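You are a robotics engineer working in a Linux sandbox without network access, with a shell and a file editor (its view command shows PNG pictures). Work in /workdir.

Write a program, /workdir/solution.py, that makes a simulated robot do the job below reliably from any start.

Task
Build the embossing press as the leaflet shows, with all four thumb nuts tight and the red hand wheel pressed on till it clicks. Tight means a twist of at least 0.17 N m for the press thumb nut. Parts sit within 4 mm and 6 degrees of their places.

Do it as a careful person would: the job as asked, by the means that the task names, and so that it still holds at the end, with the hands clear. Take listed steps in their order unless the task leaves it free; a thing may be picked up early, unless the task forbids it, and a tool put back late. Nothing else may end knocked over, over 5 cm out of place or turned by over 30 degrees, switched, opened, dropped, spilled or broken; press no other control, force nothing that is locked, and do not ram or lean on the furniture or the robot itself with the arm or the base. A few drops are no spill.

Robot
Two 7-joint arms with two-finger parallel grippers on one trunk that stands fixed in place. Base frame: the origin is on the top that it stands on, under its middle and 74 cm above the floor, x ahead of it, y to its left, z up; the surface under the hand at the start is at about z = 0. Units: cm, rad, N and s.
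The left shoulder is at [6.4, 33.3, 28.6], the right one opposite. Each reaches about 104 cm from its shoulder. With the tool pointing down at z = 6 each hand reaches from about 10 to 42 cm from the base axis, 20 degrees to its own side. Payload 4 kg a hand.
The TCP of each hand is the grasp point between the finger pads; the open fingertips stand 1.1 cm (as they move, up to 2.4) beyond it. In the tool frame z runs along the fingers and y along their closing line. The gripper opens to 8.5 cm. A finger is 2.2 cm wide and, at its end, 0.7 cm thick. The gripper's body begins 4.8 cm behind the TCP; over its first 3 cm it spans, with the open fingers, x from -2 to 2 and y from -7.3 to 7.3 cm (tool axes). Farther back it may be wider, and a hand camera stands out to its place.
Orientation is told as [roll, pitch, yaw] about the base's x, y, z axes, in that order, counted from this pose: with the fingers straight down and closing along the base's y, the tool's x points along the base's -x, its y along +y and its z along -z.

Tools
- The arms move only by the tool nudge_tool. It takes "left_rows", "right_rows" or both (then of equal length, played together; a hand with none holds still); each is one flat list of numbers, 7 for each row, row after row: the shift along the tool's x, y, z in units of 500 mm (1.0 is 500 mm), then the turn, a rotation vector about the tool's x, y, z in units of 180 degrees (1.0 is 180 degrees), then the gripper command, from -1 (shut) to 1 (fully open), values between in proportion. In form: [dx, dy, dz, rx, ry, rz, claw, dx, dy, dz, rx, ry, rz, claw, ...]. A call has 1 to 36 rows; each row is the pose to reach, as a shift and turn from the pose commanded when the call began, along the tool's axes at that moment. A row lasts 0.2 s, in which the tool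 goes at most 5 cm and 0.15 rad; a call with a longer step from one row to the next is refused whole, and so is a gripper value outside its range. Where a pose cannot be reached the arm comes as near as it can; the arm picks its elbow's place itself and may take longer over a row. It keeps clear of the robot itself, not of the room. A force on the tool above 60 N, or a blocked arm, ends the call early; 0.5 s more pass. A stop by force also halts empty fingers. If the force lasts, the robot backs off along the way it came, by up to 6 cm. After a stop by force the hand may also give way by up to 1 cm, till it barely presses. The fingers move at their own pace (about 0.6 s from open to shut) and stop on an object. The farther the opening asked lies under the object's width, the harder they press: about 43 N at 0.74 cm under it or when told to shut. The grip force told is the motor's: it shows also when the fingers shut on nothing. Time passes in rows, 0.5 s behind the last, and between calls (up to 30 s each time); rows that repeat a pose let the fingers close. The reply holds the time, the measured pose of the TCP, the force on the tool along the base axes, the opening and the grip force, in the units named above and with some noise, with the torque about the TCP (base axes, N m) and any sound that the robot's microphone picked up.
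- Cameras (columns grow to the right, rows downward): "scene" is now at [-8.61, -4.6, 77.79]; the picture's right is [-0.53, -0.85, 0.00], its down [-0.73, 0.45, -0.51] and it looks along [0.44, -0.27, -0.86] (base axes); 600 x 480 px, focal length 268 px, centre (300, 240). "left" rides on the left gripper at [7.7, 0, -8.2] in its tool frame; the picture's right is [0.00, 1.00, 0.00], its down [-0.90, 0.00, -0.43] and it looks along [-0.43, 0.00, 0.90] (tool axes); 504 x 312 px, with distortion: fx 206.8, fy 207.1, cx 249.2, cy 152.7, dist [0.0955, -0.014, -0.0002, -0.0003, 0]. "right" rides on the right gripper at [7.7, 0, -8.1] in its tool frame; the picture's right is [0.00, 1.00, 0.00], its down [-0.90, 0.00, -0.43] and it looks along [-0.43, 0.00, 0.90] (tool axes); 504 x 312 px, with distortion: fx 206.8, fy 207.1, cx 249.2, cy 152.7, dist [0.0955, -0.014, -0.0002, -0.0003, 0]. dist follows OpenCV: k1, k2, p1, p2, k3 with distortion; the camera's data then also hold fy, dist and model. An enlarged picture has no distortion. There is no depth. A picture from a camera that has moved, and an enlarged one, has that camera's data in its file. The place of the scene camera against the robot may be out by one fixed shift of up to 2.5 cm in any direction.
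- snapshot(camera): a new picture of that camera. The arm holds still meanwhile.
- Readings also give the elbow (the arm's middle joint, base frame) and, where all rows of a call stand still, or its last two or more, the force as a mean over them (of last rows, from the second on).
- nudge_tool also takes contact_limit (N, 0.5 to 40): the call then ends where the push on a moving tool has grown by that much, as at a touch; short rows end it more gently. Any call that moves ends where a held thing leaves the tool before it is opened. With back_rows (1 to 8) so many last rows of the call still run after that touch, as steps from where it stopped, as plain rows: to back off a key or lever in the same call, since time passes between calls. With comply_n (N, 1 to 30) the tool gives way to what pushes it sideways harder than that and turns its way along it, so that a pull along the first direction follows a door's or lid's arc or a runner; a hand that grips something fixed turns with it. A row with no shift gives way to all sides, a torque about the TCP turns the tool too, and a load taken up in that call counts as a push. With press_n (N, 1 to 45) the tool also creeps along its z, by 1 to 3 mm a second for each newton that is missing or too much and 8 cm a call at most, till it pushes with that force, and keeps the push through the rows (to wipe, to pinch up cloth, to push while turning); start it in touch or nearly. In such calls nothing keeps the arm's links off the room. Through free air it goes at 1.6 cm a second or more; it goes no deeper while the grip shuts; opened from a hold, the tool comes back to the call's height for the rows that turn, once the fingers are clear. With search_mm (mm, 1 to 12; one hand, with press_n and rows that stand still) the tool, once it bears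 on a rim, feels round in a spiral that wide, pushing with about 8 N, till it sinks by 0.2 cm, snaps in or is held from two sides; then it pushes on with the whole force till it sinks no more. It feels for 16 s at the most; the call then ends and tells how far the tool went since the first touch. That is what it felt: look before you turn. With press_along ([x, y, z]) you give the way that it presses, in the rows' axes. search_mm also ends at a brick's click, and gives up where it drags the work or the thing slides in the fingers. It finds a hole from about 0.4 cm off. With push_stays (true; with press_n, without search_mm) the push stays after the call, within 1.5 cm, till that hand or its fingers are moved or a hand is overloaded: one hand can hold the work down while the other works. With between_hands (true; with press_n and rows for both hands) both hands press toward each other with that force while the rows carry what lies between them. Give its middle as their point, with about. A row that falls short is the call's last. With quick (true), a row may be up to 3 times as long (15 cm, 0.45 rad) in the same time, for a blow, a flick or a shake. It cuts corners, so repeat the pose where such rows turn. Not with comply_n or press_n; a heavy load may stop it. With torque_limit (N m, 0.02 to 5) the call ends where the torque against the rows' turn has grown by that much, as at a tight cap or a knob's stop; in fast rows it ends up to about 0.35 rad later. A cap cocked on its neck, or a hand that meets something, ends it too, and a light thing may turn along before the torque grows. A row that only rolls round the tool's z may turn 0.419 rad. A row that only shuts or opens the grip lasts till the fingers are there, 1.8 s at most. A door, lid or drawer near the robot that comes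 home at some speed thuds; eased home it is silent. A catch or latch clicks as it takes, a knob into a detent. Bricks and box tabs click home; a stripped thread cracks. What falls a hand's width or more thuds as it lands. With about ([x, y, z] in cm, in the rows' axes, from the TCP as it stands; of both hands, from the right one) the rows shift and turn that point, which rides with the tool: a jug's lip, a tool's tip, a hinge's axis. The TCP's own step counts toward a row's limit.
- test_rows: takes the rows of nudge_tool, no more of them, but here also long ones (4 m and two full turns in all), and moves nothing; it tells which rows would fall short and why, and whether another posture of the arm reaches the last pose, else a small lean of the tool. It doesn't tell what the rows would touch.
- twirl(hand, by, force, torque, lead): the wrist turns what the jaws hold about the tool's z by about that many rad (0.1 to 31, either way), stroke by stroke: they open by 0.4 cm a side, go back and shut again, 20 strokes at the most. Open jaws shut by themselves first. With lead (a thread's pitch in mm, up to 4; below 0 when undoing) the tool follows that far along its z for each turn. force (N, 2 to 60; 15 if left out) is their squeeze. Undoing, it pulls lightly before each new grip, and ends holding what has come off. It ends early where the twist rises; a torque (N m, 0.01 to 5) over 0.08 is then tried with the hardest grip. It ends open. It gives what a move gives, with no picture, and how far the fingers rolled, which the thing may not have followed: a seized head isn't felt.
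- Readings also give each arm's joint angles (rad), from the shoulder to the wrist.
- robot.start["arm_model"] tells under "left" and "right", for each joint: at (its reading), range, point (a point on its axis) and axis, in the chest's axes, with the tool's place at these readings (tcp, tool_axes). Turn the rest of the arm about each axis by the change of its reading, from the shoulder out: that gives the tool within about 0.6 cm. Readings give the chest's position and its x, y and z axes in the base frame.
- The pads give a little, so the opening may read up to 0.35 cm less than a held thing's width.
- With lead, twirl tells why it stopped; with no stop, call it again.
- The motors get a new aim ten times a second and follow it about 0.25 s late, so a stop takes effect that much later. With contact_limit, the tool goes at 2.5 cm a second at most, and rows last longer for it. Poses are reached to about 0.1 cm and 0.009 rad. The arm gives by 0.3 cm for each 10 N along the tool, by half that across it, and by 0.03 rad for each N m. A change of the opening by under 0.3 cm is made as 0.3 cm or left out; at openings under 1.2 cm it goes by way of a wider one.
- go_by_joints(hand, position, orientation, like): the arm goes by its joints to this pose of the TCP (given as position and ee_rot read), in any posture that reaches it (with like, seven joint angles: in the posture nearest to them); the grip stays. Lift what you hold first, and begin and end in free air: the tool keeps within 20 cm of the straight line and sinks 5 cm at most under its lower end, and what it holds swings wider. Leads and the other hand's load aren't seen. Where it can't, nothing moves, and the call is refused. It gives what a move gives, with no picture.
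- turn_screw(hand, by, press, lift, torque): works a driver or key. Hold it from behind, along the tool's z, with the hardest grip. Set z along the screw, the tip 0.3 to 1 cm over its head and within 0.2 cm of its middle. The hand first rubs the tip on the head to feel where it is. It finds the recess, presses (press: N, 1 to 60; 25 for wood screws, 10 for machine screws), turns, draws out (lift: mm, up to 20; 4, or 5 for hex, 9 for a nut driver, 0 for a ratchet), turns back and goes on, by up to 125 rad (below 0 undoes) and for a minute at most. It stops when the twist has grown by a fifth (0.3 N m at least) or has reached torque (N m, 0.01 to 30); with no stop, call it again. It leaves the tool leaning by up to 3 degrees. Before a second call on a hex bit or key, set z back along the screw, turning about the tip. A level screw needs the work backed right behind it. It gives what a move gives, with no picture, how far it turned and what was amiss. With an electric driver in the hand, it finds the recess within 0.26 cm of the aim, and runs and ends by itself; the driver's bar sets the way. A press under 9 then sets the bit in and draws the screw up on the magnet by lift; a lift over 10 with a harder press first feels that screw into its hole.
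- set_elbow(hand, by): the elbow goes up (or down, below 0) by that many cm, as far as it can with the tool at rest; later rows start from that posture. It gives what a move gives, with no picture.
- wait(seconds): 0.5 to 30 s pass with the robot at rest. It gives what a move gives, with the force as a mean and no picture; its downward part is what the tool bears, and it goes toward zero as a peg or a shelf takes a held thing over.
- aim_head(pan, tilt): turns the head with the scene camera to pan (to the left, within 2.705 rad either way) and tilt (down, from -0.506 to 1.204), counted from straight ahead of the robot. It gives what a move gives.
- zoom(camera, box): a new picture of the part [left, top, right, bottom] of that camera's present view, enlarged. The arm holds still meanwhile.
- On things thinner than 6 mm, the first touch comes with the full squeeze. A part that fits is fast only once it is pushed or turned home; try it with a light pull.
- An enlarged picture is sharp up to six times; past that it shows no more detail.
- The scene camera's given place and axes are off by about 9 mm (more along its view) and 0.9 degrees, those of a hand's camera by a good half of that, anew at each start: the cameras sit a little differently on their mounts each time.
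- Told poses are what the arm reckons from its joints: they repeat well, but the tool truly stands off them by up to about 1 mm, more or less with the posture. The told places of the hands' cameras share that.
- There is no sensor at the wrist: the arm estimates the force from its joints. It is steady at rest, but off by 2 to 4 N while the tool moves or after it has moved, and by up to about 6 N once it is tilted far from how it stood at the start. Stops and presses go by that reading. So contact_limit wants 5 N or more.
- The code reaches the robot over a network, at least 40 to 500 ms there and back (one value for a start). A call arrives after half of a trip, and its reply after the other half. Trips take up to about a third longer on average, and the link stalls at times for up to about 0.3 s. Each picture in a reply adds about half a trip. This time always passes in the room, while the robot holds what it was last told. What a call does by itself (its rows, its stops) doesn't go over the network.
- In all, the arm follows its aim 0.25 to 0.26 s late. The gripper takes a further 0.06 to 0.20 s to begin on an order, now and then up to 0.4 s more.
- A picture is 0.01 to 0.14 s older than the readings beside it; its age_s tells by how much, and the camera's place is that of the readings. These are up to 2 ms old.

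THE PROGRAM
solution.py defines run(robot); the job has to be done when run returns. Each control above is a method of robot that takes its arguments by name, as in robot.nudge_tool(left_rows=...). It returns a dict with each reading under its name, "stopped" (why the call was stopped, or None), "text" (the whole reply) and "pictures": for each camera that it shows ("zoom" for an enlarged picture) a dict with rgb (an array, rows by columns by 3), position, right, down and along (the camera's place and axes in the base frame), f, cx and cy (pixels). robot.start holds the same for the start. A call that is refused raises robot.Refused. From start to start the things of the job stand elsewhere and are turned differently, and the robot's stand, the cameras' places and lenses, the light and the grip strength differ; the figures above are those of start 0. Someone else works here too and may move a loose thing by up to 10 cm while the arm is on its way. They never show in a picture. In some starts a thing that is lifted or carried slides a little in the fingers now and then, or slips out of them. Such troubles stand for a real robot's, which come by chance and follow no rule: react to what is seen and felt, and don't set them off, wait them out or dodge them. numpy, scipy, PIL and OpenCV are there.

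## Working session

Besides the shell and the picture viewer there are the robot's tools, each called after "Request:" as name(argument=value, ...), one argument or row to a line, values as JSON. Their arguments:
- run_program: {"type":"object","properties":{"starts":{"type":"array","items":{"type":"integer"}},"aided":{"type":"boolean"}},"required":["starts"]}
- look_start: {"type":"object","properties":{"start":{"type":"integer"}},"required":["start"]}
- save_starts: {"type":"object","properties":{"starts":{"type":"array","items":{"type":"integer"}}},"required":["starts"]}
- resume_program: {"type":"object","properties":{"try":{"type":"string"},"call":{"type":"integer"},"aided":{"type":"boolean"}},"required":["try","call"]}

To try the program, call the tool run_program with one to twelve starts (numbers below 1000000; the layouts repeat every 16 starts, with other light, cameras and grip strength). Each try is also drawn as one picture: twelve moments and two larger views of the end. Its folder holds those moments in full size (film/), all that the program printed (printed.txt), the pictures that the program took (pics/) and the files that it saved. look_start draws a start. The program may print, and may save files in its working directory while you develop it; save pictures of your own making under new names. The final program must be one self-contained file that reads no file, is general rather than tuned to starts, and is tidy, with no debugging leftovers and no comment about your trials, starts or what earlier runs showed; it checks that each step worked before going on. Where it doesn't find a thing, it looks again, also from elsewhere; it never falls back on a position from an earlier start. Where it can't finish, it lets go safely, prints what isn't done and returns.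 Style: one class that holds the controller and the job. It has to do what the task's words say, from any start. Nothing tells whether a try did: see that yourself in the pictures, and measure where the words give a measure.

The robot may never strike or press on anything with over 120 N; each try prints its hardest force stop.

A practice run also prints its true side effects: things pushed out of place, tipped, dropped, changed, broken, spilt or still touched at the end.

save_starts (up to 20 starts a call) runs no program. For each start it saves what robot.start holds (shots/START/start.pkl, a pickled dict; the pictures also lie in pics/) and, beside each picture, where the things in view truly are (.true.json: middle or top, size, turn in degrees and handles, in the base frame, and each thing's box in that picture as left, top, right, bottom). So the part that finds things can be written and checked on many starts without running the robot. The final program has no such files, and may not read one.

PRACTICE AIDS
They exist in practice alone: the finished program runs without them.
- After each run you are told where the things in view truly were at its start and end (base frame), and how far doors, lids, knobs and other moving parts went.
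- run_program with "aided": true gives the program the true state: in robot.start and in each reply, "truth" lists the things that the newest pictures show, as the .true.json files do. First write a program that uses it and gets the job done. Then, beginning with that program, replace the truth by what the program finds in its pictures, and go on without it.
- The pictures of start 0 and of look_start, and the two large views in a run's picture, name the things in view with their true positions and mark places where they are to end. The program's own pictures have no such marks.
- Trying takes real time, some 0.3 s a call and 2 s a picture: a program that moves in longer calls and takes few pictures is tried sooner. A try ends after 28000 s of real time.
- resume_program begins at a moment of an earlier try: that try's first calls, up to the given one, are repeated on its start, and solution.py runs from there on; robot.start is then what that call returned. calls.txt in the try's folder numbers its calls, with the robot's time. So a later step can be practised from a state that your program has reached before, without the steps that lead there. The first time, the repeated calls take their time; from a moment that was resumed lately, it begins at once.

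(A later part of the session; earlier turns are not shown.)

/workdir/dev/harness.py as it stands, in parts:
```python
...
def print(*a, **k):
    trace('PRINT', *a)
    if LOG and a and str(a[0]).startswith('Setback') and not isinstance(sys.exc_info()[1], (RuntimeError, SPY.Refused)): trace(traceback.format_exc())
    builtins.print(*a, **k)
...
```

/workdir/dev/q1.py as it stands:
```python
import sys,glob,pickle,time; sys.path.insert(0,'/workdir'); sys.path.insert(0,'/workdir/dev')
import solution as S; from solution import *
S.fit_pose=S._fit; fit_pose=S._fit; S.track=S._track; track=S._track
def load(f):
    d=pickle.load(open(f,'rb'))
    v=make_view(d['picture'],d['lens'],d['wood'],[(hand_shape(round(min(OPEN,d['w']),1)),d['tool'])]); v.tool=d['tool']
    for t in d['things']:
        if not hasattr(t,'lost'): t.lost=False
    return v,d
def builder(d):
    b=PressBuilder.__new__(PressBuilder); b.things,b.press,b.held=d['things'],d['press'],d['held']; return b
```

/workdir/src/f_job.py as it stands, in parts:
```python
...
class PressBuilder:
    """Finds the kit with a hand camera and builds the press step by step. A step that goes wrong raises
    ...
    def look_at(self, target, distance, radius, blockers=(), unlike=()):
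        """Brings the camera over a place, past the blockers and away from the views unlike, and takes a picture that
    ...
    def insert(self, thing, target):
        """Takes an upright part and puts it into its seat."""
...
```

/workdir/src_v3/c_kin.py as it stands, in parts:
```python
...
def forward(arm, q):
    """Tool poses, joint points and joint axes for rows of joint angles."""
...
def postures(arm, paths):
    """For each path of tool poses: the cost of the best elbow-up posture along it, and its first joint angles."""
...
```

Request:
run_program(
  starts=[68,69,70,71,72,73,74,75],
)

```text
start 68: the program ran to its end; ended at 1126 s after 533 calls; force stops 0; side effects: none; picture: runs/023_start68/film.png
truly, at the start (base frame, cm): embossing press base middle [43.8, 25.0, 6.3], turned 83.0 degrees; teal side frame middle [12.5, 5.1, 5.0], turned 42.0 degrees; orange pressure block middle [20.5, 15.6, 1.7], turned 42.0 degrees; teal side frame middle [16.6, 8.7, 5.0], turned 42.0 degrees; orange pressure block middle [24.2, 11.5, 1.7], turned 42.0 degrees; steel roller middle [24.4, 3.0, 2.4], turned 57.0 degrees; black drive roller middle [29.4, -2.6, 2.4], turned -148.0 degrees; white press bed middle [61.3, 37.9, 1.9], turned 47.0 degrees; brass star die middle [70.3, 39.5, 1.6], turned 47.0 degrees; teal top plate middle [53.2, 49.8, 2.1], turned 47.0 degrees; press thumb nut middle [59.8, 59.1, 1.3], turned 47.0 degrees; press thumb nut middle [64.1, 55.2, 1.3], turned 47.0 degrees; press thumb nut middle [68.3, 51.2, 1.3], turned 47.0 degrees; press thumb nut middle [72.6, 47.3, 1.3], turned 47.0 degrees; red hand wheel middle [64.5, 45.8, 1.7], turned 47.0 degrees; roller handle middle [43.9, 56.6, 2.5], turned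 45.0 degrees
truly, at the end (base frame, cm): embossing press base middle [43.8, 24.9, 6.3], turned 83.0 degrees; teal side frame middle [44.3, 28.9, 5.8], turned 83.0 degrees; orange pressure block middle [44.4, 28.9, 9.0], turned 83.0 degrees; teal side frame middle [43.3, 20.8, 5.8], turned 83.0 degrees; orange pressure block middle [43.3, 20.8, 9.0], turned 83.0 degrees; steel roller middle [43.8, 24.8, 3.3], turned 173.0 degrees; black drive roller middle [44.0, 25.9, 7.3], turned -7.0 degrees; white press bed middle [43.8, 24.9, 5.3], turned 82.0 degrees; brass star die middle [48.9, 24.2, 5.5], turned -98.0 degrees; teal top plate middle [43.8, 24.8, 11.7], turned 83.0 degrees; press thumb nut middle [40.7, 21.1, 12.2], turned -1.0 degrees; press thumb nut middle [41.8, 29.3, 12.2], turned 0.0 degrees; press thumb nut middle [46.9, 28.6, 12.2], turned 8.0 degrees; press thumb nut middle [45.9, 20.5, 12.2], turned 3.0 degrees; red hand wheel middle [44.7, 31.4, 7.3], turned 173.0 degrees; roller handle middle [43.9, 56.6, 2.5], turned 45.0 degrees
Setback: the bed slipped out of the fingers.
Setback: the drive roller slipped out of the fingers.
Setback: the block slipped out of the fingers.
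The press is built.

start 69: the program ran to its end; ended at 1777 s after 767 calls; force stops 0; side effects: none; picture: runs/023_start69/film.png
truly, at the start (base frame, cm): embossing press base middle [23.4, -39.9, 6.3], turned -55.0 degrees; teal side frame middle [21.9, -73.3, 5.0], turned 88.0 degrees; orange pressure block middle [19.9, -60.2, 1.7], turned 88.0 degrees; teal side frame middle [22.1, -67.8, 5.0], turned 88.0 degrees; orange pressure block middle [25.4, -60.4, 1.7], turned 88.0 degrees; steel roller middle [31.7, -66.2, 2.4], turned 103.0 degrees; black drive roller middle [39.2, -66.4, 2.4], turned -102.0 degrees; white press bed middle [29.7, -17.6, 1.9], turned 89.0 degrees; brass star die middle [35.3, -10.4, 1.6], turned 89.0 degrees; teal top plate middle [15.7, -14.2, 2.1], turned 89.0 degrees; press thumb nut middle [14.4, -2.9, 1.3], turned 89.0 degrees; press thumb nut middle [20.2, -2.9, 1.3], turned 89.0 degrees; press thumb nut middle [26.0, -3.0, 1.3], turned 89.0 degrees; press thumb nut middle [31.8, -3.1, 1.3], turned 89.0 degrees; red hand wheel middle [26.8, -9.6, 1.7], turned 89.0 degrees; iron type holder middle [6.0, -64.0, 1.1], turned 90.0 degrees
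truly, at the end (base frame, cm): embossing press base middle [34.5, -42.8, 6.3], turned -108.0 degrees; teal side frame middle [33.3, -46.6, 5.8], turned 72.0 degrees; orange pressure block middle [33.3, -46.6, 9.0], turned 72.0 degrees; teal side frame middle [35.8, -38.8, 5.8], turned 72.0 degrees; steel roller middle [34.6, -42.7, 3.3], turned 162.0 degrees; white press bed middle [34.6, -42.8, 5.3], turned -108.0 degrees; brass star die middle [29.8, -41.2, 5.5], turned 72.0 degrees; teal top plate middle [34.5, -42.7, 11.7], turned 72.0 degrees; press thumb nut middle [38.3, -39.7, 12.2], turned 20.0 degrees; press thumb nut middle [30.7, -45.8, 12.2], turned 19.0 degrees; press thumb nut middle [35.7, -47.5, 12.2], turned 18.0 degrees; press thumb nut middle [33.3, -38.1, 12.2], turned 50.0 degrees; red hand wheel middle [32.5, -49.0, 7.3], turned 162.0 degrees; press roller tray middle [30.8, -66.2, 0.9], turned 88.0 degrees; iron type holder middle [6.0, -64.0, 1.1], turned 90.0 degrees; press bed tray middle [25.3, -10.8, 0.8], turned 89.0 degrees
Setback: the frame slipped out of the fingers.
Setback: the block slipped out of the fingers.
Setback: the block was not seen in its seat.
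Setback: the nut slipped out of the fingers.
Setback: the fingers met something on the way to the nut.
Setback: the arm did not arrive.
Setback: the arm did not arrive.
Setback: the arm did not arrive.
The press is built.

start 70: the program ran to its end; ended at 32 s after 32 calls; force stops 0; side effects: none; picture: runs/023_start70/film.png
truly, at the start (base frame, cm): embossing press base middle [27.0, -36.4, 6.3], turned -101.0 degrees; teal side frame middle [22.6, -73.3, 5.0], turned 93.0 degrees; orange pressure block middle [19.5, -60.5, 1.7], turned 93.0 degrees; teal side frame middle [22.4, -67.8, 5.0], turned 93.0 degrees; orange pressure block middle [25.0, -60.2, 1.7], turned 93.0 degrees; steel roller middle [31.8, -65.4, 2.4], turned 108.0 degrees; black drive roller middle [39.3, -65.0, 2.4], turned -97.0 degrees; white press bed middle [33.5, -19.2, 1.9], turned 96.0 degrees; brass star die middle [38.2, -11.4, 1.6], turned 96.0 degrees; teal top plate middle [19.2, -17.3, 2.1], turned 96.0 degrees; press thumb nut middle [16.6, -6.2, 1.3], turned 96.0 degrees; press thumb nut middle [22.4, -5.7, 1.3], turned 96.0 degrees; press thumb nut middle [28.1, -5.1, 1.3], turned 96.0 degrees; press thumb nut middle [33.9, -4.5, 1.3], turned 96.0 degrees; red hand wheel middle [29.7, -11.6, 1.7], turned 96.0 degrees; iron type holder middle [6.0, -64.0, 1.1], turned 90.0 degrees
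truly, at the end (base frame, cm): embossing press base middle [27.0, -36.4, 6.3], turned -101.0 degrees; teal side frame middle [22.6, -73.3, 5.0], turned 93.0 degrees; orange pressure block middle [19.5, -60.5, 1.7], turned 93.0 degrees; teal side frame middle [22.4, -67.8, 5.0], turned 93.0 degrees; orange pressure block middle [25.0, -60.2, 1.7], turned 93.0 degrees; steel roller middle [31.8, -65.4, 2.4], turned 108.0 degrees; black drive roller middle [39.3, -65.0, 2.4], turned -97.0 degrees; white press bed middle [33.5, -19.2, 1.9], turned 96.0 degrees; brass star die middle [38.2, -11.4, 1.6], turned 96.0 degrees; teal top plate middle [19.2, -17.3, 2.1], turned 96.0 degrees; press thumb nut middle [16.6, -6.2, 1.3], turned 96.0 degrees; press thumb nut middle [22.4, -5.7, 1.3], turned 96.0 degrees; press thumb nut middle [28.1, -5.1, 1.3], turned 96.0 degrees; press thumb nut middle [33.9, -4.5, 1.3], turned 96.0 degrees; red hand wheel middle [29.7, -11.6, 1.7], turned 96.0 degrees; embossing press leaflet middle [-13.3, -40.7, 13.3], turned 95.0 degrees
Setback: the arm did not arrive.
Setback: the arm did not arrive.
Setback: the arm did not arrive.
Setback: the arm did not arrive.
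Setback: the arm did not arrive.
Setback: the arm did not arrive.
Setback: the arm did not arrive.
Setback: the arm did not arrive.
Not done: find the base, find the parts, set up the base, fit the frame, fit the frame, fit the steel roller, fit the bed, fit the die, fit the drive roller, centre the bed, fit the block, fit the block, fit the top plate, fit the nut, fit the nut, fit the nut, fit the nut, fit the wheel.

start 71: the program ran to its end; ended at 1268 s after 567 calls; force stops 0; side effects: none; picture: runs/023_start71/film.png
truly, at the start (base frame, cm): embossing press base middle [25.4, -37.3, 6.3], turned 154.0 degrees; teal side frame middle [19.9, -70.3, 5.0], turned 90.0 degrees; orange pressure block middle [17.5, -57.3, 1.7], turned 90.0 degrees; teal side frame middle [19.9, -64.8, 5.0], turned 90.0 degrees; orange pressure block middle [23.0, -57.3, 1.7], turned 90.0 degrees; steel roller middle [29.4, -62.8, 2.4], turned 105.0 degrees; black drive roller middle [36.9, -62.8, 2.4], turned -100.0 degrees; white press bed middle [34.4, -16.4, 1.9], turned 89.0 degrees; brass star die middle [40.1, -9.2, 1.6], turned 89.0 degrees; teal top plate middle [20.5, -12.7, 2.1], turned 89.0 degrees; press thumb nut middle [19.3, -1.4, 1.3], turned 89.0 degrees; press thumb nut middle [25.1, -1.6, 1.3], turned 89.0 degrees; press thumb nut middle [30.9, -1.7, 1.3], turned 89.0 degrees; press thumb nut middle [36.7, -1.9, 1.3], turned 89.0 degrees; red hand wheel middle [31.6, -8.3, 1.7], turned 89.0 degrees; press roller tray middle [28.4, -62.8, 0.9], turned 90.0 degrees
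truly, at the end (base frame, cm): embossing press base middle [35.5, -39.0, 6.3], turned -102.0 degrees; teal side frame middle [34.7, -43.0, 5.8], turned 78.0 degrees; orange pressure block middle [34.6, -43.0, 9.0], turned 78.0 degrees; teal side frame middle [36.4, -35.0, 5.8], turned 78.0 degrees; steel roller middle [35.5, -38.9, 3.3], turned -12.0 degrees; white press bed middle [35.5, -39.0, 5.3], turned -102.0 degrees; brass star die middle [30.6, -38.0, 5.5], turned 78.0 degrees; teal top plate middle [35.5, -39.0, 11.7], turned 78.0 degrees; press thumb nut middle [38.9, -35.5, 12.2], turned 26.0 degrees; press thumb nut middle [32.1, -42.5, 12.2], turned 26.0 degrees; press thumb nut middle [37.2, -43.6, 12.2], turned 27.0 degrees; press thumb nut middle [33.8, -34.5, 12.2], turned 57.0 degrees; red hand wheel middle [34.1, -45.5, 7.3], turned -12.0 degrees; press roller tray middle [28.5, -62.8, 0.9], turned 90.0 degrees; press bed tray middle [30.1, -9.5, 0.8], turned 89.0 degrees; iron type holder middle [6.0, -64.0, 1.1], turned 90.0 degrees
Setback: the frame slipped out of the fingers.
Setback: the bed slipped out of the fingers.
Setback: the wheel slipped out of the fingers.
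The press is built.

start 72: the program ran to its end; ended at 921 s after 424 calls; force stops 3, the hardest at 74 N; side effects: none; picture: runs/023_start72/film.png
truly, at the start (base frame, cm): embossing press base middle [29.4, -38.7, 6.3], turned -132.0 degrees; teal side frame middle [20.5, -70.3, 5.0], turned 88.0 degrees; orange pressure block middle [18.3, -57.2, 1.7], turned 88.0 degrees; teal side frame middle [20.6, -64.8, 5.0], turned 88.0 degrees; orange pressure block middle [23.8, -57.4, 1.7], turned 88.0 degrees; steel roller middle [30.2, -63.1, 2.4], turned 104.0 degrees; black drive roller middle [37.7, -63.2, 2.4], turned -101.0 degrees; white press bed middle [35.4, -19.4, 1.9], turned 90.0 degrees; brass star die middle [40.9, -12.1, 1.6], turned 90.0 degrees; teal top plate middle [21.4, -16.2, 2.1], turned 90.0 degrees; press thumb nut middle [19.8, -4.9, 1.3], turned 90.0 degrees; press thumb nut middle [25.6, -4.9, 1.3], turned 90.0 degrees; press thumb nut middle [31.4, -4.8, 1.3], turned 90.0 degrees; press thumb nut middle [37.2, -4.8, 1.3], turned 90.0 degrees; red hand wheel middle [32.4, -11.4, 1.7], turned 90.0 degrees; press roller tray middle [29.2, -63.0, 0.9], turned 88.0 degrees
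truly, at the end (base frame, cm): embossing press base middle [35.5, -39.7, 6.3], turned -104.0 degrees; teal side frame middle [34.6, -43.6, 5.8], turned 76.0 degrees; orange pressure block middle [18.4, -57.4, 1.7], turned 88.0 degrees; teal side frame middle [36.5, -35.7, 5.8], turned 76.0 degrees; orange pressure block middle [23.9, -57.5, 1.7], turned 88.0 degrees; steel roller middle [35.6, -39.6, 3.3], turned -14.0 degrees; black drive roller middle [37.8, -49.3, 1.5], turned 78.0 degrees; white press bed middle [35.3, -39.6, 5.3], turned -104.0 degrees; brass star die middle [30.4, -38.4, 5.5], turned 76.0 degrees; teal top plate middle [21.4, -16.2, 2.1], turned 90.0 degrees; press thumb nut middle [19.8, -4.9, 1.3], turned 90.0 degrees; press thumb nut middle [25.6, -4.8, 1.3], turned 90.0 degrees; press thumb nut middle [31.4, -4.8, 1.3], turned 90.0 degrees; press thumb nut middle [37.2, -4.8, 1.3], turned 90.0 degrees; red hand wheel middle [32.4, -11.4, 1.7], turned 90.0 degrees; press roller tray middle [29.2, -63.2, 0.9], turned 88.0 degrees
Setback: the arm did not arrive.
Setback: the die slipped out of the fingers.
Setback: the jaws missed the die.
Setback: stopped in row 1 (right hand): the held thing left the tool; the commanded pose is now the measured one.
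Setback: the drive roller slipped out of the fingers.
Setback: the fingers met something on the way to the drive roller.
Setback: the fingers met something on the way to the drive roller.
Setback: the fingers met something on the way to the drive roller.
Setback: stopped in row 2 (right hand): the force on the tool passed its limit at 71 N (the readings are from after the stop); the commanded pose is now the measured one.
Setback: stopped in row 2 (right hand): the force on the tool passed its limit at 74 N (the readings are from after the stop); the commanded pose is now the measured one.
Setback: the fingers met something on the way to the drive roller.
Setback: stopped in row 2 (right hand): the force on the tool passed its limit at 68 N (the readings are from after the stop); the commanded pose is now the measured one.
Not done: fit the drive roller, centre the bed, fit the block, fit the block, fit the top plate, fit the nut, fit the nut, fit the nut, fit the nut, fit the wheel.

start 73: the program ran to its end; ended at 702 s after 323 calls; force stops 7, the hardest at 82 N; side effects: none; picture: runs/023_start73/film.png
truly, at the start (base frame, cm): embossing press base middle [20.5, -39.2, 6.3], turned -14.0 degrees; teal side frame middle [19.6, -70.8, 5.0], turned 92.0 degrees; orange pressure block middle [16.6, -57.9, 1.7], turned 92.0 degrees; teal side frame middle [19.4, -65.3, 5.0], turned 92.0 degrees; orange pressure block middle [22.1, -57.7, 1.7], turned 92.0 degrees; steel roller middle [28.8, -62.9, 2.4], turned 108.0 degrees; black drive roller middle [36.3, -62.6, 2.4], turned -98.0 degrees; white press bed middle [33.8, -19.1, 1.9], turned 98.0 degrees; brass star die middle [38.3, -11.2, 1.6], turned 98.0 degrees; teal top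 plate middle [19.5, -17.7, 2.1], turned 98.0 degrees; press thumb nut middle [16.5, -6.7, 1.3], turned 98.0 degrees; press thumb nut middle [22.2, -5.9, 1.3], turned 98.0 degrees; press thumb nut middle [28.0, -5.2, 1.3], turned 98.0 degrees; press thumb nut middle [33.7, -4.4, 1.3], turned 98.0 degrees; red hand wheel middle [29.8, -11.6, 1.7], turned 98.0 degrees; press bed tray middle [28.4, -13.0, 0.8], turned 98.0 degrees
truly, at the end (base frame, cm): embossing press base middle [35.7, -39.1, 6.3], turned -101.0 degrees; teal side frame middle [35.0, -43.2, 5.8], turned 79.0 degrees; orange pressure block middle [16.6, -57.9, 1.7], turned 92.0 degrees; teal side frame middle [36.6, -35.1, 5.8], turned 79.0 degrees; orange pressure block middle [22.1, -57.7, 1.7], turned 92.0 degrees; steel roller middle [35.8, -39.1, 3.3], turned -11.0 degrees; black drive roller middle [34.5, -48.3, 1.5], turned 79.0 degrees; white press bed middle [35.6, -39.1, 5.3], turned -101.0 degrees; brass star die middle [30.6, -38.1, 5.5], turned 79.0 degrees; teal top plate middle [19.5, -17.7, 2.1], turned 98.0 degrees; press thumb nut middle [16.5, -6.7, 1.3], turned 98.0 degrees; press thumb nut middle [22.2, -5.9, 1.3], turned 98.0 degrees; press thumb nut middle [28.0, -5.2, 1.3], turned 98.0 degrees; press thumb nut middle [33.7, -4.4, 1.3], turned 98.0 degrees; red hand wheel middle [29.8, -11.6, 1.7], turned 98.0 degrees; press roller tray middle [27.8, -63.0, 0.9], turned 92.0 degrees
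Setback: the die slipped out of the fingers.
Setback: stopped in row 2 (right hand): the held thing left the tool; the commanded pose is now the measured one.
Setback: the drive roller slipped out of the fingers.
Setback: stopped in row 3 (right hand): the force on the tool passed its limit at 68 N (the readings are from after the stop); the commanded pose is now the measured one.
Setback: stopped in row 3 (right hand): the force on the tool passed its limit at 76 N (the readings are from after the stop); the commanded pose is now the measured one.
Setback: stopped in row 3 (right hand): the force on the tool passed its limit at 79 N (the readings are from after the stop); the commanded pose is now the measured one.
Setback: stopped in row 3 (right hand): the force on the tool passed its limit at 82 N (the readings are from after the stop); the commanded pose is now the measured one.
Setback: stopped in row 3 (right hand): the force on the tool passed its limit at 60 N (the readings are from after the stop); the commanded pose is now the measured one.
Setback: stopped in row 2 (right hand): the force on the tool passed its limit at 60 N (the readings are from after the stop); the commanded pose is now the measured one.
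Setback: stopped in row 4 (right hand): the force on the tool passed its limit at 60 N (the readings are from after the stop); the commanded pose is now the measured one.
Not done: fit the drive roller, centre the bed, fit the block, fit the block, fit the top plate, fit the nut, fit the nut, fit the nut, fit the nut, fit the wheel.

start 74: the program ran to its end; ended at 634 s after 283 calls; force stops 5, the hardest at 60 N; side effects: none; picture: runs/023_start74/film.png
truly, at the start (base frame, cm): embossing press base middle [19.7, -40.4, 6.3], turned 0.0 degrees; teal side frame middle [21.5, -73.9, 5.0], turned 86.0 degrees; orange pressure block middle [19.8, -60.8, 1.7], turned 86.0 degrees; teal side frame middle [21.8, -68.4, 5.0], turned 86.0 degrees; orange pressure block middle [25.3, -61.1, 1.7], turned 86.0 degrees; steel roller middle [31.4, -67.0, 2.4], turned 102.0 degrees; black drive roller middle [38.9, -67.4, 2.4], turned -103.0 degrees; white press bed middle [31.5, -20.6, 1.9], turned 85.0 degrees; brass star die middle [37.6, -13.8, 1.6], turned 85.0 degrees; teal top plate middle [17.8, -16.1, 2.1], turned 85.0 degrees; press thumb nut middle [17.3, -4.7, 1.3], turned 85.0 degrees; press thumb nut middle [23.1, -5.2, 1.3], turned 85.0 degrees; press thumb nut middle [28.9, -5.7, 1.3], turned 85.0 degrees; press thumb nut middle [34.7, -6.2, 1.3], turned 85.0 degrees; red hand wheel middle [29.2, -12.4, 1.7], turned 85.0 degrees; iron type holder middle [6.0, -64.0, 1.1], turned 90.0 degrees
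truly, at the end (base frame, cm): embossing press base middle [34.5, -42.6, 6.3], turned -107.0 degrees; teal side frame middle [35.7, -38.7, 5.8], turned 72.0 degrees; teal side frame middle [33.9, -68.3, 3.3], turned 176.0 degrees; steel roller middle [31.4, -67.0, 2.4], turned 0.0 degrees; black drive roller middle [38.9, -67.4, 2.4], turned -4.0 degrees; white press bed middle [31.5, -20.6, 1.9], turned 85.0 degrees; brass star die middle [37.6, -13.8, 1.6], turned 85.0 degrees; teal top plate middle [17.8, -16.1, 2.1], turned 85.0 degrees; press thumb nut middle [17.3, -4.7, 1.3], turned 85.0 degrees; press thumb nut middle [23.1, -5.2, 1.3], turned 85.0 degrees; press thumb nut middle [28.9, -5.7, 1.3], turned 85.0 degrees; press thumb nut middle [34.7, -6.2, 1.3], turned 85.0 degrees; red hand wheel middle [29.2, -12.4, 1.7], turned 85.0 degrees; press roller tray middle [30.4, -67.0, 0.9], turned 86.0 degrees; iron type holder middle [6.0, -64.0, 1.1], turned 90.0 degrees
Setback: the frame slipped out of the fingers.
Setback: the frame is not where it was.
Setback: the fingers met something on the way to the frame.
Setback: the fingers met something on the way to the frame.
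Setback: stopped in row 5 (right hand): the force on the tool passed its limit at 60 N (the readings are from after the stop); the commanded pose is now the measured one.
Setback: stopped in row 5 (right hand): the force on the tool passed its limit at 60 N (the readings are from after the stop); the commanded pose is now the measured one.
Setback: stopped in row 5 (right hand): the force on the tool passed its limit at 60 N (the readings are from after the stop); the commanded pose is now the measured one.
Setback: stopped in row 5 (right hand): the force on the tool passed its limit at 60 N (the readings are from after the stop); the commanded pose is now the measured one.
Setback: stopped in row 5 (right hand): the force on the tool passed its limit at 60 N (the readings are from after the stop); the commanded pose is now the measured one.
Not done: fit the frame, fit the steel roller, fit the bed, fit the die, fit the drive roller, centre the bed, fit the block, fit the block, fit the top plate, fit the nut, fit the nut, fit the nut, fit the nut, fit the wheel.

start 75: the program ran to its end; ended at 1413 s after 520 calls; force stops 0; side effects: none; picture: runs/023_start75/film.png
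truly, at the start (base frame, cm): embossing press base middle [23.9, -36.4, 6.3], turned 126.0 degrees; teal side frame middle [21.1, -73.2, 5.0], turned 88.0 degrees; orange pressure block middle [19.1, -60.1, 1.7], turned 88.0 degrees; teal side frame middle [21.3, -67.7, 5.0], turned 88.0 degrees; orange pressure block middle [24.6, -60.3, 1.7], turned 88.0 degrees; steel roller middle [30.9, -66.1, 2.4], turned 104.0 degrees; black drive roller middle [38.4, -66.2, 2.4], turned -102.0 degrees; white press bed middle [31.3, -18.1, 1.9], turned 92.0 degrees; brass star die middle [36.6, -10.7, 1.6], turned 92.0 degrees; teal top plate middle [17.2, -15.2, 2.1], turned 92.0 degrees; press thumb nut middle [15.4, -4.0, 1.3], turned 92.0 degrees; press thumb nut middle [21.2, -3.8, 1.3], turned 92.0 degrees; press thumb nut middle [27.0, -3.6, 1.3], turned 92.0 degrees; press thumb nut middle [32.8, -3.5, 1.3], turned 92.0 degrees; red hand wheel middle [28.1, -10.2, 1.7], turned 92.0 degrees; press roller tray middle [29.9, -66.0, 0.9], turned 88.0 degrees
truly, at the end (base frame, cm): embossing press base middle [35.7, -37.1, 6.3], turned -99.0 degrees; teal side frame middle [35.0, -41.2, 5.8], turned 81.0 degrees; orange pressure block middle [19.1, -60.1, 1.7], turned 88.0 degrees; teal side frame middle [36.2, -33.1, 5.8], turned 81.0 degrees; orange pressure block middle [24.6, -60.3, 1.7], turned 88.0 degrees; steel roller middle [35.6, -37.2, 3.3], turned 171.0 degrees; black drive roller middle [38.4, -66.2, 2.4], turned -6.0 degrees; white press bed middle [25.4, -35.7, 3.3], turned -98.0 degrees; brass star die middle [36.6, -10.7, 1.6], turned 92.0 degrees; teal top plate middle [17.2, -15.2, 2.1], turned 92.0 degrees; press thumb nut middle [15.4,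 -4.0, 1.3], turned 92.0 degrees; press thumb nut middle [21.2, -3.8, 1.3], turned 92.0 degrees; press thumb nut middle [27.0, -3.6, 1.3], turned 92.0 degrees; press thumb nut middle [32.8, -3.5, 1.3], turned 92.0 degrees; red hand wheel middle [28.1, -10.2, 1.7], turned 92.0 degrees; press bed tray middle [26.6, -11.5, 0.8], turned 92.0 degrees
Setback: the arm did not arrive.
Setback: the bed slipped out of the fingers.
Setback: the bed is not where it was.
Setback: a pose is out of reach.
Setback: a pose is out of reach.
Setback: a pose is out of reach.
Setback: a pose is out of reach.
Setback: a pose is out of reach.
Setback: a pose is out of reach.
Not done: fit the bed, fit the die, fit the drive roller, centre the bed, fit the block, fit the block, fit the top plate, fit the nut, fit the nut, fit the nut, fit the nut, fit the wheel.
```

```bash
cd /workdir && head -12 runs/023_start70/log.txt | cut -c1-260; for s in 69 72 75; do echo "-- $s"; grep -B4 "did not arrive" runs/023_start$s/log.txt | cut -c1-230 | head -16; done; grep -h "REFUSED" runs/02[0-3]*/log.txt | cut -c13-120 | sort | uniq -c
```

```text
   0    0.0 DROPS {'bed': [0.68], 'nut': [0.49], 'steel roller': [0.7]}
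   0    0.0 === 0 find the base cpu 1
   3    4.6 REFUSED go_by_joints it found no way there; nothing moved
   4   10.1 # nudge_tool | right hand out of reach, approached as far as the arm can: row 23 (row 23: the arm would meet the robot's body; short by 0.8 cm and 0.035 rad)
   4   10.1 PRINT Setback: the arm did not arrive.
   4   10.1 === 0 find the base cpu 1
   7   11.8 REFUSED go_by_joints it found no way there; nothing moved
   8   14.4 # nudge_tool | right hand out of reach, approached as far as the arm can: row 7 (row 7: the arm would meet the robot's body; short by 0.3 cm and 0.017 rad)
   8   14.4 PRINT Setback: the arm did not arrive.
   8   14.4 === 0 find the base cpu 1
  11   16.3 REFUSED go_by_joints it found no way there; nothing moved
  12   17.5 # nudge_tool | right hand out of reach, approached as far as the arm can: row 2 (row 2: the arm would meet the robot's body; short by 0.2 cm and 0.087 rad)
-- 69
 646 1448.7 take wheel 5.19 lean 45.09 radial 30.99
 648 1452.8 carry by joints
 649 1452.8 REFUSED go_by_joints it found no way there; nothing moved
 651 1463.5 # nudge_tool | right hand out of reach, approached as far as the arm can: row 9 (row 9: joint 1 at its end (1 is at the shoulder); short by 0.6 cm and 0.07 rad)
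 651 1463.5 PRINT Setback: the arm did not arrive.
--
 677 1537.7 take wheel 5.19 lean 45.21 radial 31.13
 679 1542.1 carry by joints
 680 1542.1 REFUSED go_by_joints it found no way there; nothing moved
 682 1552.7 # nudge_tool | right hand out of reach, approached as far as the arm can: row 9 (row 9: joint 1 at its end (1 is at the shoulder); short by 0.6 cm and 0.07 rad)
 682 1552.7 PRINT Setback: the arm did not arrive.
--
 708 1626.0 take wheel 5.19 lean 44.98 radial 31.19
 710 1630.2 carry by joints
 711 1630.2 REFUSED go_by_joints it found no way there; nothing moved
 713 1640.8 # nudge_tool | right hand out of reach, approached as far as the arm can: row 9 (row 9: joint 1 at its end (1 is at the shoulder); short by 0.6 cm and 0.07 rad)
-- 72
  42   94.4 survey base=1.03 wheel=1.77 top p=1.12 steel=1.07 frame=1.05 block=1.03 block=1.01 bed=1.01 frame=0.99 nut=1.23 nut=1.21 nut=1.18 drive=0.84 nut=1.10 die=0.99
  42   94.4 find drive roller [ 0.73  2.06  2.4 -89.87  0. ]
  46  101.3 REFUSED go_by_joints it found no way there; nothing moved
  47  103.7 # nudge_tool | right hand out of reach, approached as far as the arm can: row 4 (row 4: the arm would meet the robot's body; short by 0.4 cm and 0.087 rad)
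  47  103.7 PRINT Setback: the arm did not arrive.
-- 75
 104  260.2   examine block [ 14.93 -36.29 20.   0.   0. ] -> [ 14.05 -35.2  21.1  0.78  4.01] trust 0.18
 108  265.2 REFUSED go_by_joints it found no way there; nothing moved
 109  271.4 # nudge_tool | right hand out of reach, approached as far as the arm can: row 21 (row 21: the arm would meet the robot's body; short by 0.3 cm and 0.122 rad)
 110  272.5 # nudge_tool | right hand out of reach, approached as far as the arm can: row 1 (row 1: the arm would meet the robot's body; short by 0.2 cm and 0.07 rad)
 110  272.5 PRINT Setback: the arm did not arrive.
     23 REFUSED go_by_joints it found no way there; nothing moved
```

View /workdir/runs/023_start70/film.png

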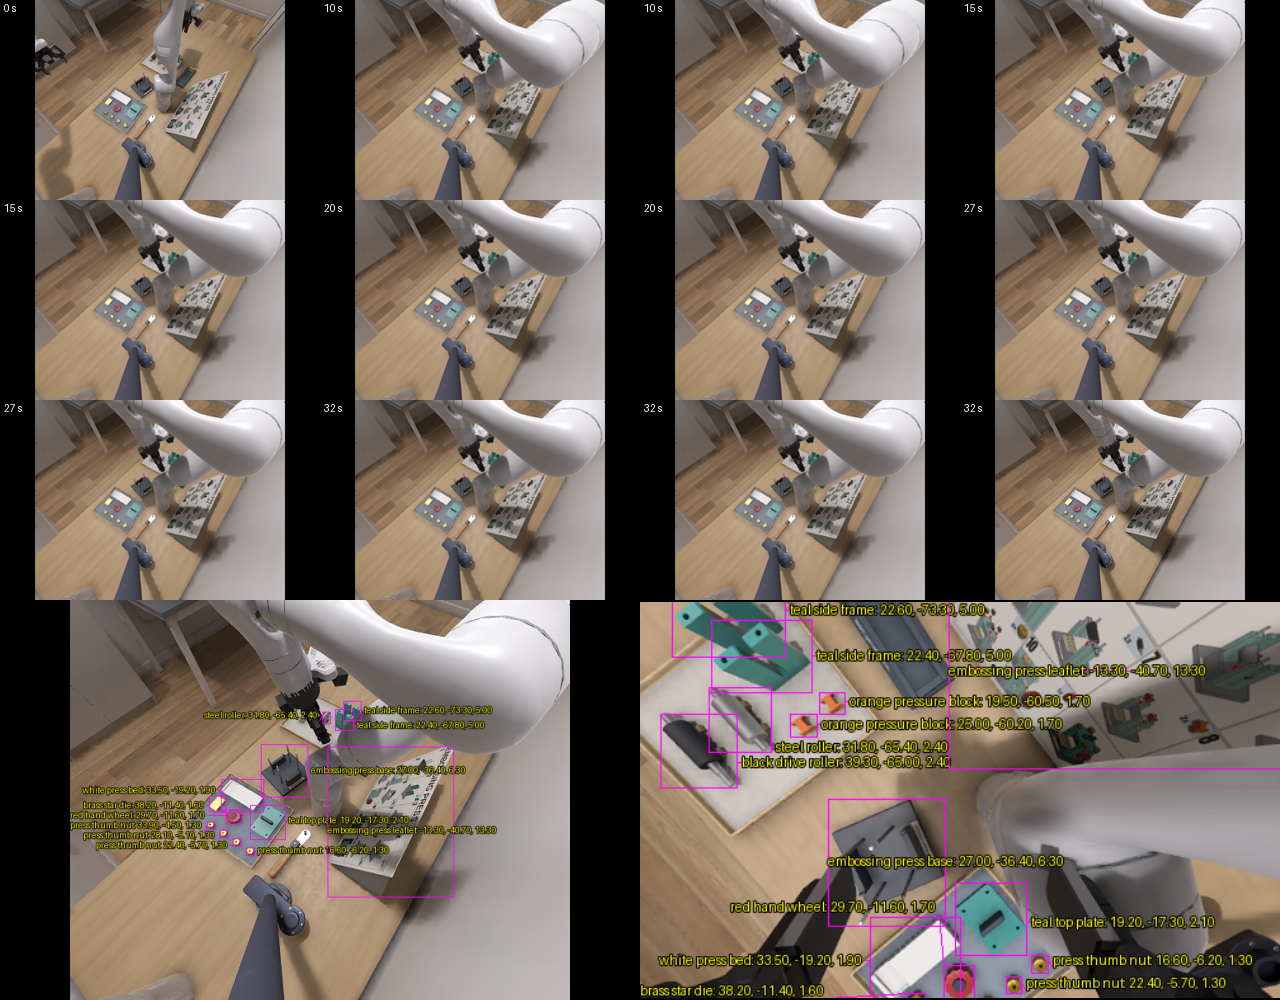

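```bash
cd /workdir && cat > dev/q11.py <<'E'
from q1 import *
np.set_printoptions(precision=2,suppress=True,linewidth=200)
d=pickle.load(open('/workdir/runs/023_start70/state_0000.pkl','rb'))
b=PressBuilder.__new__(PressBuilder); b.__dict__.update(d)
print(b.middle,b.foot,b.arm.limits.T, b.arm.at)
def show(goal,then=(),hand=None,opening=None):
    c,q=postures(b.arm,[[goal]]); T,p,a=forward(b.arm,q); print('goal',goal[:3,3],goal[:3,2],'cam',(goal@b.optics.mount)[:3,3],'q',q[0],'cost',c); print(p[0]); raise SystemExit
b.travel=show; b.reading=lambda n,h=None: b.arm.at
b.look_at(b.middle,45,60)
E
python3 dev/q11.py; sed -n '/def postures/,/def leeway/p' src/c_kin.py | head -5; grep -c . runs/023_start70/calls.txt; ls runs/023_start70 runs/023_start70/film
```

```text
[ 12.15 -36.53   0.  ] [  5.97 -33.     0.  ] [[-3.05 -2.2  -3.05  0.03 -3.05 -2.04 -3.05]
 [ 3.05  2.2   3.05  2.53  3.05  2.04  3.05]] [-0.84  0.11  0.47  1.74 -0.05  1.31 -1.82]
goal [ 12.14 -36.55  34.44] [-0.17 -0.29 -0.94] cam [  9.94 -40.43  44.78] q [-0.38 -0.52 -0.35  2.11  0.14  1.68 -2.01] cost [0.1]
[[  5.97 -33.    15.75]
 [  5.78 -33.5   28.58]
 [ -4.25 -30.23  46.8 ]
 [-13.99 -25.74  64.91]
 [  6.82 -26.71  63.99]
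 [ 17.38 -27.51  63.57]
 [ 14.54 -32.39  47.81]]
def postures(arm, paths):
    """For each path of tool poses: the cost of the best elbow-up posture along it, and its first joint angles."""
    paths = np.asarray(paths)
    swivels = np.array([0.0, -0.35, 0.35, -0.8, 0.8])
    goals = np.repeat(paths, len(swivels), axis=0)
24
runs/023_start70:
calls.txt
film
film.png
log.txt
pics
printed.txt
solution.py
state_0000.pkl
state_0004.pkl
state_0008.pkl
state_0012.pkl
state_0016.pkl
state_0020.pkl
state_0024.pkl
state_0028.pkl

runs/023_start70/film:
00_0s.png
01_10s.png
02_10s.png
03_15s.png
04_15s.png
05_20s.png
06_20s.png
07_27s.png
08_27s.png
09_32s.png
10_32s.png
11_32s.png
```

```bash
cd /workdir && python3 - <<'E'
import pickle,glob,json,numpy as np,sys
sys.path.insert(0,'.'); import solution
np.set_printoptions(precision=0,suppress=True,linewidth=200)
for s in range(16):
    d=pickle.load(open(f'shots/{s}/start.pkl','rb')); sc=d['pictures']['scene']; m=sc['position']-sc['along']*sc['position'][2]/sc['along'][2]
    th={}
    for f in glob.glob(f'shots/{s}/pics/*true.json'):
        for t in json.load(open(f))['things']: th[t['name']]=np.array(t['centre'][:2])
    more=[pickle.load(open(f,'rb'))['middle'][:2] for f in glob.glob('runs/02[03]_start*/state_0000.pkl') if int(f.split('start')[1].split('/')[0])%16==s]
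    print(s,m[:2],*more,'base',th.get('embossing press base'),'frame',th.get('teal side frame'),'wheel',th.get('red hand wheel'),'leaf',th.get('embossing press leaflet'), [ (k,v) for k,v in th.items() if not any(w in k for w in ('press','teal','roller','die','wheel'))], sc['position'])
E
```

```text
0 [ 31. -29.] [ 18. -29.] base [ 24. -40.] frame [ 21. -68.] wheel [29. -9.] leaf None [] [-9. -5. 78.]
1 [ 22. -42.] [ 18. -41.] base [ 24. -36.] frame [ 22. -67.] wheel [26. -8.] leaf None [] [-10.  -7.  78.]
2 [ 27. -34.] [ 22. -33.] base [ 28. -38.] frame [ 19. -70.] wheel [31. -8.] leaf None [] [-9. -5. 78.]
3 [ 33. -46.] [ 19. -45.] base [ 27. -41.] frame [ 22. -67.] wheel [ 30. -14.] leaf None [] [-9. -7. 79.]
4 [38. 18.] [33. 25.] base [44. 25.] frame [17.  9.] wheel [64. 46.] leaf None [] [-8.  3. 78.]
5 [ 25. -27.] [ 33. -32.] base [ 23. -40.] frame [ 22. -68.] wheel [ 27. -10.] leaf None [] [-9. -5. 77.]
6 [ 18. -35.] [ 12. -37.] base [ 27. -36.] frame [ 22. -68.] wheel [ 30. -12.] leaf None [] [-10.  -6.  77.]
7 [ 32. -31.] [ 22. -36.] base [ 25. -37.] frame [ 20. -65.] wheel [32. -8.] leaf None [] [-9. -5. 78.]
8 [ 19. -44.] [ 29. -28.] [ 22. -50.] base [ 29. -39.] frame [ 21. -65.] wheel [ 32. -11.] leaf None [] [-11.  -7.  78.]
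9 [ 18. -31.] [ 33. -35.] [ 27. -36.] base [ 20. -39.] frame [ 19. -65.] wheel [ 30. -12.] leaf None [('iron type holder', array([  6., -64.]))] [-10.  -5.  77.]
10 [ 26. -32.] [ 22. -51.] [ 19. -44.] base [ 20. -40.] frame [ 22. -68.] wheel [ 29. -12.] leaf None [] [-9. -5. 78.]
11 [ 14. -41.] [ 15. -36.] [ 21. -30.] base [ 24. -36.] frame [ 21. -68.] wheel [ 28. -10.] leaf None [] [-11.  -7.  77.]
12 [ 29. -32.] [ 26. -45.] base [ 25. -40.] frame [ 20. -68.] wheel [ 29. -12.] leaf None [('iron type holder', array([  6., -64.]))] [-9. -5. 78.]
13 [ 41. -41.] [ 26. -29.] base [ 24. -39.] frame [ 20. -66.] wheel [ 29. -11.] leaf None [('iron type holder', array([  6., -64.]))] [-8. -6. 79.]
14 [ 31. -37.] [ 24. -26.] base [ 24. -31.] frame [ 25. -61.] wheel [36. -2.] leaf None [] [-9. -6. 78.]
15 [ 21. -23.] [ 28. -32.] base [ 32. -32.] frame [ 25. -61.] wheel [34. -5.] leaf None [] [-10.  -4.  77.]
```

View /workdir/runs/023_start68/film/00_0s.png

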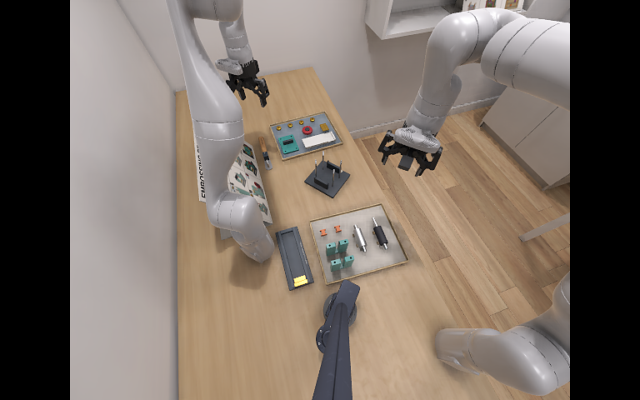

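```bash
cd /workdir && for s in 72 73; do echo "-- $s"; awk '/FORCED DROP die/,0' runs/023_start$s/log.txt | grep -v "track " | cut -c1-170 | head -48; done
```

```text
-- 72
 240  523.0 FORCED DROP die [ 37.7 -19.72  2.93 86.4  0.26]
 242  525.7 PRINT Setback: the die slipped out of the fingers.
 243  528.1 === 7 fit the die cpu 54
 243  528.1 find die [ 36.62 -22.93  3.59 84.74  0.11]
 249  538.5   examine die [ 36.62 -22.93  3.59 84.74  0.11] -> [ 37.52 -20.35  0.77 86.02  0. ] trust 0.97
 249  538.5 found die [ 37.52 -20.35  0.6  86.02  0. ]
 252  554.3   recheck die trust [1.03 0.45] score 1.03 [0.07 0.  0. ]
 262  571.0 PRINT Setback: the jaws missed the die.
 263  573.2 === 7 fit the die cpu 63
 263  573.2 find die [ 37.52 -20.28  0.6  86.06  0. ]
 270  584.4   examine die [ 37.52 -20.28  0.6  86.06  0. ] -> [ 37.66 -20.24  0.76 86.31  0. ] trust 0.95
 270  584.4 found die [ 37.66 -20.24  0.6  86.31  0. ]
 274  600.4   recheck die trust [1.04 0.43] score 1.04 [ 0.04 -0.02 0. ]
 282  614.4 # nudge_tool | row 1: the held thing left the tool
 282  614.4 PRINT Setback: row 1: the held thing left the tool.
 283  617.0 === 7 fit the die cpu 71
 286  620.7   recheck die trust [1.03 0.53] score 1.03 [ 2.58 -0.02 0.01]
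 290  626.7   recheck die trust [1.03 0.4 ] score 1.03 [ 0.01 -0.01 0. ]
 298  640.1 take die 4.80 lean 0.11 radial 35.14
 301  648.0   bed at [ 0.  -0.16]
 305  653.9   bed at [-0.  -0.22]
 309  660.7 lower die True 0 -0.09
 312  663.5 === 8 fit the drive roller cpu 74
 316  670.6   recheck drive roller trust [1.11 0.3 0.98 0.2 ] score 1.08 [ 0.05 0.01 -0. ]
 324  683.4 take drive roller 3.00 lean 0.21 radial 44.50
 326  689.6 FORCED DROP drive roller [ 36.21 -46.68  15.14 -152.5   0.21]
 328  692.4 PRINT Setback: the drive roller slipped out of the fingers.
 329  693.9 === 8 fit the drive roller cpu 75
 329  693.9 find drive roller [ 35.96 -43.69  15.07 -131.01  0.17]
 335  705.7   examine drive roller [ 35.96 -43.69  15.07 -131.01  0.17] -> [ 37.95 -47.08 14.72 -31.19  3.04] trust 0.27
 344  727.5   examine drive roller [ 38.94 -49.07  1.9 166.77  0. ] -> [ 38.94 -49.23  1.52 166.79  0. ] trust 0.98
 344  727.5 found drive roller [ 38.94 -49.23  1.5 166.79  0. ]
 348  738.3   recheck drive roller trust [1.07 0.3 0.97 0.37] score 1.07 [ 0.01 0.04 -0. ]
 353  748.3 PRINT Setback: the fingers met something on the way to the drive roller.
 354  750.4 === 8 fit the drive roller cpu 85
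 354  750.4 find drive roller [ 38.92 -49.26  1.5 166.73  0. ]
 360  762.6   examine drive roller [ 38.92 -49.26  1.5 166.73  0. ] -> [ 38.92 -49.25  1.51 166.7  0. ] trust 0.96
 360  762.6 found drive roller [ 38.92 -49.25  1.5 166.7  0. ]
 364  777.0   recheck drive roller trust [1.05 0.32 0.93 0.37] score 1.05 [ 0.02 -0.01 -0. ]
 369  787.0 PRINT Setback: the fingers met something on the way to the drive roller.
 370  789.1 === 8 fit the drive roller cpu 91
 370  789.1 find drive roller [ 38.89 -49.24  1.5 166.67  0. ]
 376  804.8   examine drive roller [ 38.89 -49.24  1.5 166.67  0. ] -> [ 38.93 -49.25  1.52 166.82  0. ] trust 0.96
 376  804.8 found drive roller [ 38.93 -49.25  1.5 166.82  0. ]
 380  816.3   recheck drive roller trust [1.02 0.18 0.94 0.23] score 1.02 [ 0.02 0.02 -0. ]
 385  826.3 PRINT Setback: the fingers met something on the way to the drive roller.
 386  828.5 === 8 fit the drive roller cpu 98
 386  828.5 find drive roller [ 38.9 -49.26  1.5 166.7  0. ]
-- 73
```

```bash
cd /workdir && for s in 74 75; do echo "-- $s"; awk '/FORCED DROP/,0' runs/023_start$s/log.txt | grep -v "track " | cut -c1-170 | head -28; done; for s in 72 73 74 75; do ls runs/023_start$s/fit_* | tail -3; done
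```

```text
-- 74
 108  224.9 FORCED DROP frame [ 27.06 -57.25  3.92 81.28  0.42]
 110  227.9 PRINT Setback: the frame slipped out of the fingers.
 111  229.6 === 3 fit the frame cpu 27
 111  229.6 find frame [ 28.68 -53.64  6.05 79.73  0.06]
 117  236.9   examine frame [ 28.68 -53.64  6.05 79.73  0.06] -> [ 22.89 -55.67  9.12 85.77 97.66] trust 0.66
 126  259.1   examine frame [ 21.46 -74.05  0.4  86.93  0. ] -> [ 21.42 -73.97  0.6  86.72  0. ] trust 0.90
 126  259.1 found frame [ 21.42 -73.97  0.6  86.72  0. ]
 129  266.4   recheck frame trust [0.84 0.24] score 0.60 [ 0.02 -0.01 -0. ]
 137  278.4 take frame 7.18 lean 0.40 radial 43.77
 145  304.2 # nudge_tool | the right : [0.01, 0.0, -8.03]
 146  305.2 lower frame False 1 9.16 1.13
 150  311.2 lower frame True 0 -0.02
 153  313.5 === 4 fit the frame cpu 35
 157  321.2   recheck frame trust [0.04 0.04] score 0.01 [0. 0. 0.]
 157  321.2 PRINT Setback: the frame is not where it was.
 158  323.2 === 4 fit the frame cpu 35
 158  323.2 find frame [ 21.43 -73.99  0.6  86.8  0. ]
 164  333.3   examine frame [ 21.43 -73.99  0.6  86.8  0. ] -> [ 20.55 -77.17  1.63 86.71 23.05] trust 0.19
 174  354.8   examine frame [ 27.58 -56.24  1.08 32.41 90. ] -> [ 27.18 -56.96  2.23 -87.41 90. ] trust 1.06
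 174  354.8 found frame [ 27.18 -56.96  2.23 -87.41 90. ]
 174  354.8 turn over frame [ 27.18 -56.96  2.23 -87.41 90. ]
 181  379.4   recheck frame trust [1.] score 1.00 [-0.  -0.03 0. ]
 189  391.5 take frame 7.18 lean 0.11 radial 29.18
 189  391.5 put down [ 29.38 -71.06  1.29 -117.41  90. ]
 195  404.9 find frame [ 29.67 -71.39  2.77 -77.02 90.29]
 202  414.4   examine frame [ 29.67 -71.39  2.77 -77.02 90.29] -> [ 32.23 -63.81  5.17 -3.17 85.37] trust 0.68
 211  442.0   examine frame [ 34.95 -72.4  3.98 177.17 90. ] -> [ 33.18 -72.77  2.25 -175.08  91.51] trust 0.74
 218  463.3   examine frame [ 34.06 -72.7  1.08 12.96 90. ] -> [ 33.58 -72.71  3.29 176.62 89.96] trust 1.12
-- 75
 299  719.9 FORCED DROP bed [ 33.38 -37.39 13.62 -74.89  0.31]
 301  722.9 PRINT Setback: the bed slipped out of the fingers.
 302  724.7 === 6 fit the bed cpu 86
 302  724.7 find bed [ 34.49 -37.31 13.61 -86.41  0.17]
 308  735.4   examine bed [ 34.49 -37.31 13.61 -86.41  0.17] -> [ 35.88 -36.55 20.72 86.22 93.22] trust 0.30
 317  765.7   examine bed [ 35.76 -37.06  7.9 -102.73  90. ] -> [ 36.89 -37.32  6.98 -102.63  90. ] trust 0.39
 324  789.8   examine bed [ 33.42 -19.94  1.4 -87.79 180. ] -> [ 33.94 -20.01  0.72 91.67 167.69] trust 0.66
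 332  820.4   examine bed [ 33.41 -19.95  1.4  91.02 180. ] -> [ 34.19 -20.11  0.22 -88.64 176.46] trust 0.57
 343  858.9   examine bed [ 26.43 -37.1   1.4 -108.24 180. ] -> [ 25.52 -35.76  2.12 -99.55 17.35] trust 0.69
 351  889.5   examine bed [ 26.44 -37.1  1.4  71.51 180. ] -> [ 26.38 -35.75  1.18 82.11 180. ] trust 0.77
 358  914.7   examine bed [ 29.24 -35.56  6.8  72.12 180. ] -> [ 28.92 -36.18  5.33 -98.26 158.82] trust 0.74
 367  949.2   examine bed [ 34.73 -39.79  7.9 -100.03  90. ] -> [ 35.64 -39.45  7.24 78.79 91.42] trust 0.47
 374  975.2   examine bed [ 24.63 -35.04  1.4  86.83 180. ] -> [ 25.59 -35.28  1.91 -96.15 16.35] trust 0.70
 382 1010.0   examine bed [ 24.63 -35.04  1.4 -93.01 180. ] -> [ 25.62 -35.62  2.32 -98.59 17.68] trust 0.74
 393 1042.3   examine bed [ 41.5 -65.48  1.4  -2.09 180. ] -> [ 41.69 -61.97  0.8  -1.6 171.86] trust 0.74
 401 1063.5   examine bed [ 41.63 -62.31  1.4 178.02 180. ] -> [ 41.75 -62.54  0.7 178.08 180. ] trust 0.80
 409 1090.3   examine bed [ 41.62 -61.86  0.4 178.24  0. ] -> [ 41.78 -62.27  0.96 178.03 175.58] trust 0.75
 419 1123.1   examine bed [ 28.6 -35.2  6.8  69.06 180. ] -> [ 26.4  -35.61  4.99 -101.19 164.78] trust 0.70
 429 1160.1   examine bed [ 5.6 -62.24  1.4  0.2 180. ] -> [  5.62 -65.27  1.26 -179.89 165.06] trust 0.68
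 437 1186.3   examine bed [ 5.61 -62.17  1.4 179.94 180. ] -> [  5.53 -63.81  1.17 -179.91 160.99] trust 0.67
 447 1219.7   examine bed [15.81 -0.96 7.9  1.64 90. ] -> [ 18.76 -2.48  0.82 91.79 180. ] trust 0.63
 454 1241.9   examine bed [ 37.59  -7.18  1.4 -177.95 180. ] -> [ 38.14 -7.13  0.84  1.86 175.27] trust 0.76
 462 1261.3   examine bed [ 37.62 -7.19  1.4  2.4 180. ] -> [ 38.16 -6.89  0.49  1.57 180. ] trust 0.67
 472 1291.0   examine bed [ 41.12 -55.94  7.9 179.  90. ] -> [ 37.16 -57.27  1.73 87.83 160.55] trust 0.58
 478 1315.0   examine bed [ 42.61 -55.85  7.9  -0.43 90. ] -> [ 41.43 -62.28  1.39 -2.03 180. ] trust 0.90
 478 1315.0 found bed [ 41.43 -62.28  1.6  -2.03 180. ]
 478 1315.0 turn over bed [ 41.43 -62.28  1.6  -2.03 180. ]
 484 1335.9   recheck bed trust [0.47] score 0.36 [0. 0. 0.]
runs/023_start72/fit_0415.jpg
runs/023_start72/fit_0418.jpg
runs/023_start72/fit_0422.jpg
runs/023_start73/fit_0308.jpg
runs/023_start73/fit_0313.jpg
runs/023_start73/fit_0318.jpg
runs/023_start74/fit_0268.jpg
runs/023_start74/fit_0274.jpg
runs/023_start74/fit_0280.jpg
runs/023_start75/fit_0514.jpg
runs/023_start75/fit_0517.jpg
runs/023_start75/fit_0520.jpg
```

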